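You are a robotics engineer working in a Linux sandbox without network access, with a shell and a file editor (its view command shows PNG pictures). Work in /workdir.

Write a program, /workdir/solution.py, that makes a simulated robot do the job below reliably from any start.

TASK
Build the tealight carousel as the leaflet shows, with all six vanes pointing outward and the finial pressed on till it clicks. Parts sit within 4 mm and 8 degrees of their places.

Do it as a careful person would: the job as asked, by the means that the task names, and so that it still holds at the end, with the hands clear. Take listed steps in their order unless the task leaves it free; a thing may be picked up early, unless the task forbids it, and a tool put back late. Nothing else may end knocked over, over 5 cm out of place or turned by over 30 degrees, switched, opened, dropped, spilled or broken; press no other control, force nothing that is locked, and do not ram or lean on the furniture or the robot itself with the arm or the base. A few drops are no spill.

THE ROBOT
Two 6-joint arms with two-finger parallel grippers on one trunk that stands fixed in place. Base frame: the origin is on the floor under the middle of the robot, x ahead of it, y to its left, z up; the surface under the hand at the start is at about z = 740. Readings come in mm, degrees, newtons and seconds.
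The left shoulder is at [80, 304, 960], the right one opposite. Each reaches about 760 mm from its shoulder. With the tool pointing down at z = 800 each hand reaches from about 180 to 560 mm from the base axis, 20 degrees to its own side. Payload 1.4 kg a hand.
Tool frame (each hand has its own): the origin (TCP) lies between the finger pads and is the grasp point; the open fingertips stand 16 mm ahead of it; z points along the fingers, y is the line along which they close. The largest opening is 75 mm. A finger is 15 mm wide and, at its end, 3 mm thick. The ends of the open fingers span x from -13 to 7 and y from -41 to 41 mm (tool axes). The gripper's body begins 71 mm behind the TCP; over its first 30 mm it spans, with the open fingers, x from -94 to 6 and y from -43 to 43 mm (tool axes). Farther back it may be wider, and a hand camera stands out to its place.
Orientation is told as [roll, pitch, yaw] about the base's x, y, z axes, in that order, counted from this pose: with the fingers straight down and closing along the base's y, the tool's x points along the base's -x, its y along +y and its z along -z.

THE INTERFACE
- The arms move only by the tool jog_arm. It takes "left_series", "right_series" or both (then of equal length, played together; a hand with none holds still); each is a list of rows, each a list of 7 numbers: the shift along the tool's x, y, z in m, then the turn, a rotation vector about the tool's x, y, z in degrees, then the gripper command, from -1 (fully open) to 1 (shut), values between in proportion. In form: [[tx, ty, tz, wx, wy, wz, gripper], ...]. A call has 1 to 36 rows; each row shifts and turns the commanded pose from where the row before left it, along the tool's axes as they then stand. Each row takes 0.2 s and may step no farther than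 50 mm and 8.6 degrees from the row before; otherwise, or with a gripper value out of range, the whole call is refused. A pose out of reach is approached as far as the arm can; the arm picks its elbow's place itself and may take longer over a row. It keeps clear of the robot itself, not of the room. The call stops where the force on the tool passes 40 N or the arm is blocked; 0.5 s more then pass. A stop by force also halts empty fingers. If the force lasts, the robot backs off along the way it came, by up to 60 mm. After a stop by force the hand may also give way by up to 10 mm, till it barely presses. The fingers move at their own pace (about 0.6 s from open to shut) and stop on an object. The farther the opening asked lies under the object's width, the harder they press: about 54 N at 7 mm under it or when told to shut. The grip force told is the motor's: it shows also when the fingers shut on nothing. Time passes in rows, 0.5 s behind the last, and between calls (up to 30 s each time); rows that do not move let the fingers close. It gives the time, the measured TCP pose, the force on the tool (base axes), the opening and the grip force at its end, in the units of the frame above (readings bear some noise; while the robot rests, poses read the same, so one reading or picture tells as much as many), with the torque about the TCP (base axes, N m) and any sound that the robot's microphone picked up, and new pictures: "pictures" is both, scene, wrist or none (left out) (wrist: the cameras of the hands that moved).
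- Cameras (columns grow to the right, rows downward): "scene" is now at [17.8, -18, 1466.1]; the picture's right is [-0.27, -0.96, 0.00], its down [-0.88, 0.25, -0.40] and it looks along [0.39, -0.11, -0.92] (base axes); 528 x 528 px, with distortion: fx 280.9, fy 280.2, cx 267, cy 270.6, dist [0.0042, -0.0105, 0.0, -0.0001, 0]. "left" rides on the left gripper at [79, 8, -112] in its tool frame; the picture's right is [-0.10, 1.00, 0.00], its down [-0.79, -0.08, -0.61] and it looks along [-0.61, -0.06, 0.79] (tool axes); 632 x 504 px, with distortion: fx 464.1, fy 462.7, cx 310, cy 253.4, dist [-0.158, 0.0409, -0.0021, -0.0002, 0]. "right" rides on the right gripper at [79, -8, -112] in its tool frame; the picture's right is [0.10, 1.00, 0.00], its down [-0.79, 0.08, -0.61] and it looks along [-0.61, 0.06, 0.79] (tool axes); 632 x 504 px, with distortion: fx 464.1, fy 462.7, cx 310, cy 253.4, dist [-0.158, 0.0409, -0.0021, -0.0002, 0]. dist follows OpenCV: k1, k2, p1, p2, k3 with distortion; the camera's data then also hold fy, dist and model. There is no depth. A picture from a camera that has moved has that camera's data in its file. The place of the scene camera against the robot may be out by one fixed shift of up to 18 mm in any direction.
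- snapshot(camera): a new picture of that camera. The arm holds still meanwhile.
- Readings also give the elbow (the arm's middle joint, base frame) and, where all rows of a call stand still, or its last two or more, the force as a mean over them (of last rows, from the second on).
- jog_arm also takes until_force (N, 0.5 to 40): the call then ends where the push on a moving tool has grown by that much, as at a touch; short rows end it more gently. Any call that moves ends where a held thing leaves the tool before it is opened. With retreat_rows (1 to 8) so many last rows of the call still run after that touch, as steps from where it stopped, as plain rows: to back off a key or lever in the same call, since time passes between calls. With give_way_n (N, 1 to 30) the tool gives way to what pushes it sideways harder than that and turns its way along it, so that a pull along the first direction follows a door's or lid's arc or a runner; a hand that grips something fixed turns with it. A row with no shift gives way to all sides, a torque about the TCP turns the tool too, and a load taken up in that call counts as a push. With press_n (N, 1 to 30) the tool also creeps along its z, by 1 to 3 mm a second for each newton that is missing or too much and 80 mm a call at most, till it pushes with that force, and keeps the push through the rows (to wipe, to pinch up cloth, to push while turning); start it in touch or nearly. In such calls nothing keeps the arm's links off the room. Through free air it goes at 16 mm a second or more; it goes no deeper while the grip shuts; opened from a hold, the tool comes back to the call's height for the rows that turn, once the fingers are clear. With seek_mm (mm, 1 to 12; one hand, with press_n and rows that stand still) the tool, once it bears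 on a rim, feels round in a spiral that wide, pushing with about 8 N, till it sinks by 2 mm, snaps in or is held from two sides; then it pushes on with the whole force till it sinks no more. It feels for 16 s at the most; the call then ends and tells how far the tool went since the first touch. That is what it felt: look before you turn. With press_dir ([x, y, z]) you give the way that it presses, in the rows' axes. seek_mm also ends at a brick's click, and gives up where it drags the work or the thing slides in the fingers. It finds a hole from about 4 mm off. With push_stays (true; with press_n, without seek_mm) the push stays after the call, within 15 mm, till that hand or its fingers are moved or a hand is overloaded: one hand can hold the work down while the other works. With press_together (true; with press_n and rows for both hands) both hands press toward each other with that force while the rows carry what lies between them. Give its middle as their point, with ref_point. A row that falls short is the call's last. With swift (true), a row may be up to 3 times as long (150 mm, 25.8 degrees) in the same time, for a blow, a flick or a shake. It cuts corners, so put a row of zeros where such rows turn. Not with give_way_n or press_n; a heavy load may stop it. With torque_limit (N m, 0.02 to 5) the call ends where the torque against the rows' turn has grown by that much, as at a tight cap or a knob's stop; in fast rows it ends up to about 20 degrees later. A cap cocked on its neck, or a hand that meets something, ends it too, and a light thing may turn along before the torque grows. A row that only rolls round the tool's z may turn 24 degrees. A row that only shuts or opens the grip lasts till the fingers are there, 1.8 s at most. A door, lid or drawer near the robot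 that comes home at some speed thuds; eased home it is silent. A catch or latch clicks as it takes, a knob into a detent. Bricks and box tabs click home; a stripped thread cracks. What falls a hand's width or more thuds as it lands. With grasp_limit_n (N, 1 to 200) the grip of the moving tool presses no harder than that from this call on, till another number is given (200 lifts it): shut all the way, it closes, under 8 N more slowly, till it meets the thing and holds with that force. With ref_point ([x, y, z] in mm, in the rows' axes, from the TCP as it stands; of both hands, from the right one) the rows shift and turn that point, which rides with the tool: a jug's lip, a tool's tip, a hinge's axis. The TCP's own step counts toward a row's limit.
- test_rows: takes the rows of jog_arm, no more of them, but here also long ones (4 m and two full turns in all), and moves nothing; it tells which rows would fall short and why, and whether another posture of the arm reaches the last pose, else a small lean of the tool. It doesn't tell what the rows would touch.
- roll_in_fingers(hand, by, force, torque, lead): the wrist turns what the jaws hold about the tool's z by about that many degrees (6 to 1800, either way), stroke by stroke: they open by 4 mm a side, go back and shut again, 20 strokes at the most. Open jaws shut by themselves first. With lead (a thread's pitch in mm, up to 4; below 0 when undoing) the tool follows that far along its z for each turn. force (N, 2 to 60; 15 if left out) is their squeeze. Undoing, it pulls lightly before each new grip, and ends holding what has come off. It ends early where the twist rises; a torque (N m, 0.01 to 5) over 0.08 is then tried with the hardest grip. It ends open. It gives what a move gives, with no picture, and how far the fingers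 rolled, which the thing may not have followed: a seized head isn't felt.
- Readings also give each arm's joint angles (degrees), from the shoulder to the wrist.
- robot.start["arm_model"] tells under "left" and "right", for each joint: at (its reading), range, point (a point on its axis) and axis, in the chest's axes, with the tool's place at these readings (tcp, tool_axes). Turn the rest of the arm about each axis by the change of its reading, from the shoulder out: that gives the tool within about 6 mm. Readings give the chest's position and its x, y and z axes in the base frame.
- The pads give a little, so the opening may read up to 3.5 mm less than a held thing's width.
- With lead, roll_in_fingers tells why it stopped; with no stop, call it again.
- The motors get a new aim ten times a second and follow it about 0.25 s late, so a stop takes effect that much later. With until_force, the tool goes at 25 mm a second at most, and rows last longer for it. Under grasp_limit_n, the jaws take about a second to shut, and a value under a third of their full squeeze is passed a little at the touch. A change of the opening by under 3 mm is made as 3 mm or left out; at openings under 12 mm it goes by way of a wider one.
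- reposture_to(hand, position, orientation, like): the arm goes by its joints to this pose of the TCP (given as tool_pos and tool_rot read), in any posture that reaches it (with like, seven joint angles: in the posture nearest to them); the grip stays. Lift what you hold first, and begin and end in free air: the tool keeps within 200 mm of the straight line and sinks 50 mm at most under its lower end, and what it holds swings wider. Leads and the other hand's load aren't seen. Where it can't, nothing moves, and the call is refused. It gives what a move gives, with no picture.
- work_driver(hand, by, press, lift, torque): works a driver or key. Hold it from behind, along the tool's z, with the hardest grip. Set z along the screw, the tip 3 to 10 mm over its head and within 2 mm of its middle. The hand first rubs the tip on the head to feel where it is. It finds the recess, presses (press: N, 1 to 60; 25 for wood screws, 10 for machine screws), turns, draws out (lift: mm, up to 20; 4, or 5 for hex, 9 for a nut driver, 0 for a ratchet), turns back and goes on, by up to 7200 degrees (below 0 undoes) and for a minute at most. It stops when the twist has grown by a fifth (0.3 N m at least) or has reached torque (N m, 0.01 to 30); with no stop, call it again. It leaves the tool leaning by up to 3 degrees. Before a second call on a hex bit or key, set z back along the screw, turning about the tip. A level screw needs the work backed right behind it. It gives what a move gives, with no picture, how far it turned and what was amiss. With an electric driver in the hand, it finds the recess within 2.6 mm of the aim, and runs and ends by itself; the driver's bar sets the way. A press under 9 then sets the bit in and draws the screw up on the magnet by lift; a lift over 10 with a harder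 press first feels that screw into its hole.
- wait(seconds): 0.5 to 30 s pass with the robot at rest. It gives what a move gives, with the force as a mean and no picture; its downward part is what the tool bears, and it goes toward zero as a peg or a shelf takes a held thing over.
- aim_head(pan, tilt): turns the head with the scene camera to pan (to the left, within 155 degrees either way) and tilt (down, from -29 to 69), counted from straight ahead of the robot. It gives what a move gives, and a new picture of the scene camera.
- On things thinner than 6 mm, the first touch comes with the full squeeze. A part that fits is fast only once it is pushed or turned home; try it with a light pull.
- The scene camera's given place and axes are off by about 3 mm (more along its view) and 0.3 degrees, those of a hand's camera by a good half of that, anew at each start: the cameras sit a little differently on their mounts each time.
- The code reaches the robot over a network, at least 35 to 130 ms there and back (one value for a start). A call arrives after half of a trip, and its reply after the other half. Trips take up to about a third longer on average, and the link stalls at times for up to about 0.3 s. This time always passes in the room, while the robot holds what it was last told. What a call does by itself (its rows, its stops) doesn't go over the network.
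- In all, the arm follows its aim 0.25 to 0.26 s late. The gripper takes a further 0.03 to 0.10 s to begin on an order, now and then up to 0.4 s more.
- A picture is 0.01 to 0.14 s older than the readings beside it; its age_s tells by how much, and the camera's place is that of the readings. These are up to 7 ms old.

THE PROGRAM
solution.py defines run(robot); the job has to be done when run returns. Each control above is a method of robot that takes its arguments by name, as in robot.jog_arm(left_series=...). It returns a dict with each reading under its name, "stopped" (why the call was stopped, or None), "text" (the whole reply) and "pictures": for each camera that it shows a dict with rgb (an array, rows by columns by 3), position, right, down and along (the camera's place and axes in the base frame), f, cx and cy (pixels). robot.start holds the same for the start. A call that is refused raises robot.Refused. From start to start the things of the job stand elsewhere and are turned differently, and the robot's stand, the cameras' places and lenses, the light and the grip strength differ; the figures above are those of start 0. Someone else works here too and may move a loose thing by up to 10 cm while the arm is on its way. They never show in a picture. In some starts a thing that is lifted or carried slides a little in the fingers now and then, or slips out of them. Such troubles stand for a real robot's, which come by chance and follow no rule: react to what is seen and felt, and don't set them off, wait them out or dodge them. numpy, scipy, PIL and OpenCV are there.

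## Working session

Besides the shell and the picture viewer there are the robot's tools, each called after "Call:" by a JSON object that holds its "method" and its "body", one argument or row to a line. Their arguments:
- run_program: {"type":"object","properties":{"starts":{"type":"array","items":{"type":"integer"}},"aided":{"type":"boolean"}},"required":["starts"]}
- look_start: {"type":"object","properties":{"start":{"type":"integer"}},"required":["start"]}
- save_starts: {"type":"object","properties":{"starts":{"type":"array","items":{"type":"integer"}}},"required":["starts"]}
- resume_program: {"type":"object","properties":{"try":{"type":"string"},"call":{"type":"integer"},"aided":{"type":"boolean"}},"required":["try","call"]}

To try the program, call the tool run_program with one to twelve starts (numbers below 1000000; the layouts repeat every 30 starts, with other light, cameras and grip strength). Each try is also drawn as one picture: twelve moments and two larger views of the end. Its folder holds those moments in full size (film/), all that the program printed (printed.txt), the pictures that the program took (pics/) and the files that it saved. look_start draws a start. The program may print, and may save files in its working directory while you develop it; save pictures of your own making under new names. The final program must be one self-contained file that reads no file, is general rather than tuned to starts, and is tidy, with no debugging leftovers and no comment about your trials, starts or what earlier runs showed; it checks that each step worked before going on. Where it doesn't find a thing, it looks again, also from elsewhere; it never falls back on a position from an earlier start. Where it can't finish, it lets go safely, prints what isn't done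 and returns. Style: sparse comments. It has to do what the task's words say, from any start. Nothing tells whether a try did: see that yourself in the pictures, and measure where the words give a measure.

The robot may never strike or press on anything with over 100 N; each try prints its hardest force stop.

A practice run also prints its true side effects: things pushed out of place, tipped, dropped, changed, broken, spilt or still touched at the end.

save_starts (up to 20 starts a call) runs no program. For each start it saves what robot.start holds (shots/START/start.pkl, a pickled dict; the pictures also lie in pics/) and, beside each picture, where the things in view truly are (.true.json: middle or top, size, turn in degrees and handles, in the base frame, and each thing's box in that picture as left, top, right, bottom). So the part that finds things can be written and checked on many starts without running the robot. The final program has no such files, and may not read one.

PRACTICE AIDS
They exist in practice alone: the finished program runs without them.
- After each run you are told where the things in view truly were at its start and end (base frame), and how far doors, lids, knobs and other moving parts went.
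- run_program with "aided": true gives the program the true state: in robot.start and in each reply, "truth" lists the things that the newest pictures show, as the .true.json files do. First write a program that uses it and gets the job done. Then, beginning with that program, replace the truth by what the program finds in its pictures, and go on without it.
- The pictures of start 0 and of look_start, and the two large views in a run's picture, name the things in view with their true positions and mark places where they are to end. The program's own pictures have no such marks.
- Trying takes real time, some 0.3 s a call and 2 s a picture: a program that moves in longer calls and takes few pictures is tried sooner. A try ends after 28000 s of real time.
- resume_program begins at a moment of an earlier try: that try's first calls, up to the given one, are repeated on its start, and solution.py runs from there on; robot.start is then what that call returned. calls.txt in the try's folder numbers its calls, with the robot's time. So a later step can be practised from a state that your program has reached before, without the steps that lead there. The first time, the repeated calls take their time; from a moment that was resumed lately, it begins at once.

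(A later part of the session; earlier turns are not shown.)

```bash
cd /workdir && sed -n 381,790p src/job.py
```

```text
        arm.line(shift(z=20) @ end @ shift(z=-35), pace=8)
        self.bench.lose(beam)

    def reach_for(self, part, options, opening):
        """Picks the best of some costed series of hand poses, and goes by way of its second pose to its first."""
        arm = min(self.arms, key=lambda arm: np.linalg.norm(arm.chain.foot - part.pose[:3, 3]))
        room, series = Room(self.bench, arm, [part], alone=True), np.array([poses for _, poses in options])
        costs = self.ease(arm, series.swapaxes(0, 1)) + [cost + 2 * self.attempt * self.random.random() for cost, _ in options]
        self.note('RAKE', np.isfinite(costs).sum(), tilt(part.pose))
        for poses in series[np.argsort(costs)[:np.isfinite(costs).sum()]]:
            if room.clearance(arm.joints_for(poses), opening).min() > 0:
                self.make_way(arm, poses)
                arm.fingers(opening)
                self.travel(arm, arm.joints_for(poses[1]))
                before = part.pose[:3, 3]
                self.check(arm, part)
                start, back = shift(*part.pose[:3, 3] - before) @ poses[:2]
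                arm.reach(start, back, 2)
                return arm, poses
        raise Trouble(f"the {part.kind.name} is out of reach")

    def expect(self, fit, part, least=0.4):
        if self.bench.missed(fit, part, least):
            self.doubted = part
            raise Trouble(f"the {part.kind.name} is not where it was")

    def check(self, arm, part):
        """Looks at a part that is about to be gripped."""
        fit = self.bench.look([arm], focus=[part])
        self.expect(fit, self.bench.base, 0.2)
        self.bench.refind(fit)
        if part.loose and part in self.bench.parts and self.bench.missed(fit, part):
            self.bench.part_from_holder(part)
            self.bench.lose(part)
        if part not in self.bench.parts or self.bench.missed(fit, part):
            raise Trouble(f"the {part.kind.name} is not where it was")
        if self.bench.astray(fit, 0.55):
            raise Trouble(f"the {arm.side} hand has lost its bearings")

    def grab(self, part, arm, grasp):
        grip = grip_for(part)
        self.note('GRASP', part.kind.name, arm.side, tilt(grasp @ pose(DOWN)), heading(part.pose @ grasp @ pose(DOWN)))
        self.shunned.append(part.pose @ grasp)
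        arm.fingers(grip.opening)
        self.make_way(arm, np.array([part.pose @ grasp, shift(z=grip.lift) @ part.pose @ grasp, grip.before(part.pose @ grasp)]))
        self.travel(arm, arm.joints_for(grip.before(part.pose @ grasp)))
        self.check(arm, part)
        arm.line(grip.before(part.pose @ grasp, 0.4))
        self.check(arm, part)
        for _ in range(4):
            free = arm.reach(part.pose @ grasp, grip.before(part.pose @ grasp, 0.35), 1.6)
            self.check(arm, part)
            miss = (arm.pose - part.pose @ grasp)[:3, 3]
            there = np.linalg.norm(miss) < 3 and miss[2] > -2
            if there or not free:
                break
        if not there:
            raise Trouble(f"the hand doesn't get to the {part.kind.name}")
        local, place = inv(arm.pose) @ part.pose, shift(*part.pose[:3, 3]) @ spin(heading(part.pose))
        arm.fingers(0, grasp_limit_n=grip.force)
        self.note('opening', arm.opening, miss)
        if not arm.holds(part) or arm.opening > grip.width + 5:
            raise Trouble(f"the fingers missed the {part.kind.name}")
        self.shunned, self.offers = [], 0
        if part.loose and not part.kind.holder:
            self.spots.append(place)
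        self.bench.part_from_holder(part)
        local[1, 3] -= apply(local, grasp[:3, 3])[1]
        arm.held = part
        part.attach(arm, local)
        return arm

    def lift(self, arm):
        arm.line(shift(z=GRIPS[arm.held.kind].lift) @ arm.pose, pace=6)
        self.bench.look([arm])
        return arm

    def watch(self, arm, points, poses):
        """Brings the other hand's camera to where it sees the points from the side, clear of these hand poses."""
        other = arm.partner
        goal = Room(self.bench, other, ahead=arm.joints_for(poses)).viewpoint(points, arm.eye)
        if goal is None:
            return [arm]
        if np.abs(goal - other.q).max() > 3:
            self.visit(other, goal)
        return [arm, other]

    def hand_at(self, arm, seat, turn, offset):
        return seat.pose @ shift(*offset) @ turn @ inv(arm.held.local)

    def inspect(self, eyes, seat, touched=False):
        fit = self.bench.look(eyes, self.bench.frame_parts() if touched else (), [seat.parent] if seat.parent else [])
        self.expect(fit, self.bench.base, 0.2)
        self.expect(fit, eyes[0].held, 0.25)
        if seat.parent:
            self.expect(fit, seat.parent)

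    def place(self, arm, seat):
        part, choice = arm.held, self.choose_turn(arm, seat)
        self.offers += 1
        if not choice:
            raise Trouble(f"the {part.kind.name}'s seat is out of reach")
        _, turn, poses = choice
        self.make_way(arm, poses)
        self.travel(arm, arm.joints_for(shift(z=4) @ poses[1]))
        foot = part.kind.sparse[np.linalg.norm(part.kind.sparse, axis=1) < 25]
        eyes = self.watch(arm, np.vstack([seat.rims(), apply(part.pose, foot)]), poses)
        self.inspect(eyes, seat)
        self.note('hover', offset_of(part, seat), len(eyes))
        try:
            self.insert(arm, seat, turn, eyes)
        except Trouble:
            if not arm.snapped:
                raise
        self.let_go(arm, seat, turn, eyes)
        if part.seated and part.kind is not FINIAL:
            self.reseat(part, seat.swing)
        return part

    def reseat(self, part, swing):
        """Looks again at a part that seems to sit high or aslant, and pushes it home if it does."""
        for _ in range(2):
            if part.askew and not self.review([part]) and part.askew:
                self.take_again([part], swing, push=True)

    def look_over(self):
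        """Looks at all that has been built, and reseats the small parts that have been jolted."""
        seated = [part for part in self.bench.parts if part.seated]
        self.unseen = self.review(seated) if seated else []
        for part in seated:
            if part.kind in (TEALIGHT, VANE):
                self.reseat(part, heading(part.parent.pose) if part.kind is VANE else None)

    def insert(self, arm, seat, turn, eyes):
        """Taps the part lightly on each rim, correcting by sight, until it has slipped past; then lowers it home."""
        part, plunge, arm.snapped = arm.held, 3.5, False
        misses = {gate: [] for gate in seat.gates}

        def hand(offset):
            return self.hand_at(arm, seat, turn, offset)

        seat.gauge(part)
        while (gate := seat.ahead(part)) is not None:
            height = seat.offset(part)[2]
            if len(misses[gate]) > 11:
                raise Trouble(f"the {part.kind.name} doesn't go in")
            room = min([23] + [passed - gate - 12 for passed in seat.gates if passed > gate])
            if gate < seat.depth and height > gate + room + 4:
                self.sink(arm, seat, turn, seat.middles[gate] + [0, 0, min(room, 19)])
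                self.inspect(eyes, seat, True)
            arm.reach(hand(seat.middles[gate] + [0, 0, 6]), hand(seat.middles[gate] + [0, 0, room]), 1.3, part.local[:3, 3], 3)
            self.inspect(eyes, seat, height < gate + 3 or gate < seat.depth)
            seat.gauge(part)
            if (seat.ahead(part) or 0) > gate:  # it has caught on a rim that it had passed
                misses[gate].append(np.zeros(3))
                continue
            self.note('poised', gate, offset_of(part, seat), seat.middles[gate])
            aim = seat.middles[gate] + groping(misses[gate])
            arm.approach(hand(aim), hand(aim + [0, 0, 14]), part.local[:3, 3], True, plunge / 14)
            self.note('tap', seat.offset(part) - aim, arm.force)
            self.inspect(eyes, seat, True)
            self.note('seen', gate, offset_of(part, seat), seat.middles[gate])
            miss = seat.offset(part) - seat.middle(gate)
            misses[gate].append(miss)
            plunge = min(plunge + 1.5, 7) if miss[2] > 0.7 else max(plunge - 0.5, 3.5)
        snaps = part.kind is FINIAL and seat.parent is not None
        for push in (1.5, 4, 7):
            self.sink(arm, seat, turn, (0, 0, 0), push)
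            self.inspect(eyes, seat, True)
            self.note('sunk', offset_of(part, seat))
            if seat.offset(part)[2] < (4.5 if snaps else 1.5):
                break
        else:
            last = min(seat.gates, default=8)
            if seat.height(part, last) > 0.6 * last:
                raise Trouble(f"the {part.kind.name} doesn't go home")
        if snaps:
            if not arm.snapped and not arm.press(part.local[:3, 3], range(8, 45, 4)):
                raise Trouble("the finial doesn't click")
            self.bench.look(eyes, self.bench.frame_parts())

    def sink(self, arm, seat, turn, goal, push=0.0):
        """Lowers the part in steps as long as it follows, aiming at last so far below the goal."""
        part = arm.held
        for _ in range(14):
            before = seat.offset(part)[2]
            arm.line(self.hand_at(arm, seat, turn, (*goal[:2], max(before - 8, goal[2]) - push)), pace=3, free=False)
            now = seat.offset(part)
            self.note('sink', now, arm.force)
            if now[2] < goal[2] + 1 or now[2] > before - 1:
                break

    def upright(self, swing):
        """The hub's pose at a heading when the frame doesn't lean."""
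        base = self.bench.base.pose
        return base @ shift(z=HOLE_FLOOR + SHOULDER) @ spin(swing - heading(base))

    def square(self, swing):
        """The nearest heading of the hub at which its spokes lie as the leaflet shows them."""
        return swing + wrap(heading(self.bench.base.pose) + 30 - swing, 60)

    def drift(self):
        """How far the turntable has been dragged round from the way that the leaflet shows it."""
        return wrap(heading(self.bench.all(TURNTABLE)[0].pose) - self.bench.facing, 120)

    def trim(self, hub):
        """The heading to turn the hub to by the finial, which takes the turntable along."""
        now = heading(hub.pose)
        return now + np.clip(self.square(now - self.drift()) - now, -30, 30)

    def stray(self, hub, swing):
        """How far the hub has to go sideways and to turn to stand upright at a heading."""
        return (self.upright(swing) - hub.pose)[:3, 3] * [1, 1, 0], wrap(swing - heading(hub.pose))

    def steer(self, arm, seat, eyes):
        """With a part held in the hub, turns the hub to its heading and stands the frame upright."""
        hub = seat.parent
        for _ in range(4):
            lean, by = self.stray(hub, seat.swing)
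            self.note('STEER', lean, by, offset_of(arm.held, seat), truly(self.robot))
            if seat.kind is VANE:
                lean[2] = 1 - seat.offset(arm.held)[2]  # a vane that bears on the hub would tip it
            if np.linalg.norm(lean[:2]) < 2 and lean[2] > -1.3 and abs(by) < 2:
                return
            centre = hub.pose[:3, 3]
            righting = pose((self.upright(seat.swing) @ inv(hub.pose @ spin(by)))[:3, :3], centre + lean) @ shift(*-centre)
            poses = [righting @ seat.swung(share) @ arm.pose for share in np.linspace(0, 1, int(abs(by) / 10) + 2)[1:]]
            arm.follow(arm.joints_for(np.array(poses)), pace=6, free=False)
            self.bench.repose(hub, hub.local @ spin(by))
            if self.bench.missed(self.bench.look(eyes, self.bench.frame_parts()), hub):
                return

    def let_go(self, arm, seat, turn, eyes):
        part, bench = arm.held, self.bench
        if seat.swing is not None:
            with contextlib.suppress(Trouble):
                self.steer(arm, seat, eyes)
        arm.held = None
        part.attach(seat.parent, seat.local @ spin(heading(turn)))
        if part.seated and seat.parent.kind not in KINDS:
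            part.attach(None, part.pose)
        arm.fingers(arm.opening + 14)
        arm.line(arm.pose @ shift(z=-40), pace=8)
        fit = bench.look(eyes, [part, *(bench.frame_parts() if part.wobbly else ())])
        self.note('END', offset_of(part, seat), fit.match(part), truly(self.robot))
        if not bench.found(fit, part) and self.review([part]):
            bench.lose(part)
            raise Trouble(f"the {part.kind.name} has left its seat")

    def take_again(self, parts, swing, push=False):
        """Grips the handiest of some seated parts anew, to push it home or to steer the hub with it."""
        options = []
        for part in parts:
            seat = Seat(part.kind, part.parent, shift(*part.home) @ spin(heading(part.local)), [], (0,), swing=swing)
            choice = self.choose_grasp(part, seat)
            options += [(*choice, part, seat)] if choice else []
        self.note('AGAIN', [part.kind.name for part in parts], len(options), swing)
        if options:
            _, arm, grasp, part, seat = min(options, key=lambda option: option[0])
            poses = self.placings(seat, grasp[None])[:, 0, 0]
            self.make_way(arm, poses)
            self.travel(arm, arm.joints_for(GRIPS[part.kind].before(part.pose @ grasp)))
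            eyes = self.watch(arm, seat.rims(), poses)
            self.grab(part, arm, grasp)
            if push:
                self.insert(arm, seat, np.eye(4), eyes)
            self.let_go(arm, seat, np.eye(4), eyes)

    def withdraw(self):
        """Gets both hands clear of the parts after a step has gone wrong."""
        for arm in self.arms:
            if arm.held and not arm.holds(arm.held):
                self.bench.lose(arm.held)
            if not arm.held and arm.grip > 0.9:
                arm.fingers(arm.opening + 16)
            for _ in range(5):
                if Room(self.bench, arm, alone=True).gaps(arm.q, load=arm.load())[0, 0] > 20:
                    break
                arm.line(shift(z=25) @ arm.pose if arm.held else shift(z=10) @ arm.pose @ shift(z=-25), pace=6)

    def recover(self):
        self.withdraw()
        if self.doubted is self.bench.base:
            self.find_base()
        elif self.doubted in self.bench.parts and self.doubted.held:
            self.find_load(self.doubted.parent)
        elif self.doubted in self.bench.parts:
            self.review([self.doubted])
        self.doubted = None
        if self.bench.missing():
            self.search(self.bench.lost_at)
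            if any(part.fallen for part in self.bench.parts) and not any(arm.held for arm in self.arms):
                self.look_over()

    def persist(self, step, *args):
        """Does a step, starting it afresh whenever it goes wrong."""
        for self.attempt in range(9):
            try:
                if self.attempt:
                    self.recover()
                return step(*args)
            except (Trouble, self.robot.Refused) as trouble:
                self.note('TROUBLE', trouble)
                last = trouble
        raise last

    def fit(self, seat):
        return self.place(self.fetch(seat), seat)

    def fit_vane(self, hub, handy):
        """Sets a vane in the free socket that lies nearest to the handy bearing, and swings the next socket there."""
        vanes = [vane for vane in self.bench.all(VANE) if vane.seated]
        free = [turn for turn in range(0, 360, 60) if all(abs(wrap(heading(vane.local) - turn)) > 30 for vane in vanes)]
        if not free:
            return
        turn = min(free, key=lambda turn: abs(wrap(heading(hub.pose) + turn + 10 - handy)))
        off = wrap(heading(hub.pose) + turn - handy)
        if vanes and abs(off) > (10 if self.attempt > 1 else 30) and not any(arm.held for arm in self.arms):
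            return self.take_again(vanes, heading(hub.pose) - np.clip(off, -45, 45))
        swing = handy - turn - 60 if len(free) > 1 else self.square(handy - turn - 22 - self.drift()) + self.drift()
        self.fit(Seat(VANE, hub, spin(turn) @ shift(SOCKET_RADIUS, 0, SOCKET_TOP), [15.6], (0,), swing=swing))

    def verify(self, hub, finial):
        """Looks the carousel over with the hands clear, and rights it by the finial if it leans."""
        for again in (True, True, False):
            for arm in self.arms:
                self.park(arm)
            self.look_over()
            swing = self.trim(hub)
            lean, by = self.stray(hub, swing)
            self.note('VERIFY', lean, by, self.drift(), [p.kind.name for p in self.unseen], [p.kind.name for p in self.bench.parts if p.seated and p.askew], truly(self.robot))
            if not again or (np.linalg.norm(lean) < 3 and abs(by) < 5):
                break
            self.take_again([finial], swing)

    def put_back(self, arm):
        """Sets a held part down in a free holder or on a place that it came from."""
        halts = self.halts(Seat(arm.held.kind, None, np.eye(4), [], range(0, 360, arm.held.kind.period or 10)))
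        halts = [halt for halt in halts if self.choose_turn(arm, halt)]
        if halts:
            self.place(arm, halts[0])

    def lay_down(self, arm):
        """Lowers a held part to a bare piece of the bench and lets go of it."""
        bench, room = self.bench, Room(self.bench, arm, alone=True)
        low, high = bench.extent
        spots = apply(bench.axes, self.random.uniform(low, high, (300, 3)))
        poses = np.tile(arm.pose, (len(spots), 1, 1))
        poses[:, :3, 3] = spots
        poses[:, 2, 3] = bench.height + 1 + arm.pose[2, 3] - apply(arm.pose, arm.load())[:, 2].min()
        q = arm.joints_for(poses)
        best = poses[np.argmax(np.minimum(room.gaps(q, load=arm.load())[:, 0], 4 * arm.chain.margin(q)))]
        self.travel(arm, arm.joints_for(shift(z=60) @ best))
        arm.line(best, pace=5, free=False)
        part, arm.held = arm.held, None
        part.attach(None, part.pose)
        arm.fingers(arm.opening + 14)
        arm.line(shift(z=60) @ arm.pose, pace=8)

    def finish(self):
        """Lets go of whatever is still held, and clears the hands."""
        for arm in self.arms:
            for step in (self.put_back, self.lay_down, self.park, self.park):
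                with contextlib.suppress(Trouble, self.robot.Refused):
                    self.withdraw()
                    if arm.held or step == self.park:
                        step(arm)

    def undone(self):
        """What is left to do."""
        notes = []
        for kind in KINDS[1:]:
            good = [part for part in self.bench.all(kind) if part.seated and not part.askew and part not in self.unseen]
            if len(good) < kind.count:
                notes.append(f"{kind.name}: {len(good)} of {kind.count} in place")
        return notes

    def build(self):
        """Follows the leaflet."""
        if not self.bench.parts:  # dev
            self.survey()
        bench, base = self.bench, self.bench.base

        def put(kind, parent, local, *args, **options):
            self.note('STEP', kind.name)
            for part in bench.all(kind):  # dev
                if part.seated and np.allclose(part.home, local[:3, 3], atol=1):  # dev
                    return part  # dev
            return self.persist(self.fit, Seat(kind, parent, local, *args, **options))

        for x, y in sorted(RINGS, key=lambda at: -apply(base.pose, (*at, 0))[0]):
            put(TEALIGHT, base, shift(x, y, SLAB), [6.2])
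        turns = bench.facing - heading(base.pose) + np.arange(0, 360, 120)
        turntable = put(TURNTABLE, base, shift(z=HOLE_FLOOR), [14], turns)
        sides = sorted((-POST_SPAN, POST_SPAN), key=lambda y: apply(base.pose, (0, y, 0))[1])
        posts = [put(POST, base, shift(0, y, HOLE_FLOOR), [14]) for y in sides]
        guides = {PIN_TOP - BEAM_HEIGHT: [turntable], SHOULDER - BEAM_HEIGHT: [turntable], TENON: posts}
        put(BEAM, base, shift(z=HOLE_FLOOR + BEAM_HEIGHT), list(guides), (0, 180), guides)
        x, y, _ = base.pose[:3, 3] - self.arms[1].chain.foot
        handy = math.degrees(math.atan2(y, x)) + HANDY
        turns = handy - heading(turntable.pose) + np.arange(0, 360, 60)
        hub = put(HUB, turntable, shift(z=SHOULDER), [PIN_TOP - SHOULDER], turns)
        self.note('STEP', 'vanes')
        for _ in range(14):
            self.persist(self.fit_vane, hub, handy)
        if not all(vane.seated for vane in bench.all(VANE)):
            raise Trouble("the free sockets can't be brought within reach")
        finial = put(FINIAL, hub, shift(z=HUB_HEIGHT), [PIN_TOP - SHOULDER - HUB_HEIGHT], swing=self.trim(hub))
        self.note('STEP', 'last look')
        self.persist(self.verify, hub, finial)
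```

```bash
cd /workdir && cp -r src old/src046b 2>/dev/null; for f in kin vision shapes arm bench paths job main; do awk -v f=$f 'length>120 && $0 !~ /self\.note\(/ {print f":"NR":"length}' src/$f.py; done | tr '\n' ' '
```

```text
kin:117:121 kin:147:124 vision:37:127 vision:65:130 vision:69:137 vision:145:123 vision:162:125 vision:196:134 vision:203:133 vision:218:122 vision:249:121 vision:316:133 vision:321:125 vision:341:132 vision:395:122 shapes:97:137 shapes:99:128 shapes:155:125 shapes:172:132 shapes:185:129 arm:58:122 arm:62:127 arm:155:127 arm:159:123 arm:176:124 bench:48:121 bench:70:130 bench:124:126 bench:129:127 bench:164:130 bench:176:124 bench:203:125 bench:278:132 bench:291:121 bench:310:127 bench:325:127 bench:347:166 bench:369:129 bench:399:128 bench:403:121 bench:423:123 paths:55:122 paths:56:125 paths:57:129 paths:81:125 job:163:125 job:206:121 job:272:122 job:282:123 job:284:129 job:290:127 job:313:122 job:321:127 job:360:122 job:371:122 job:388:127 job:425:129 job:531:127 job:606:123 
```

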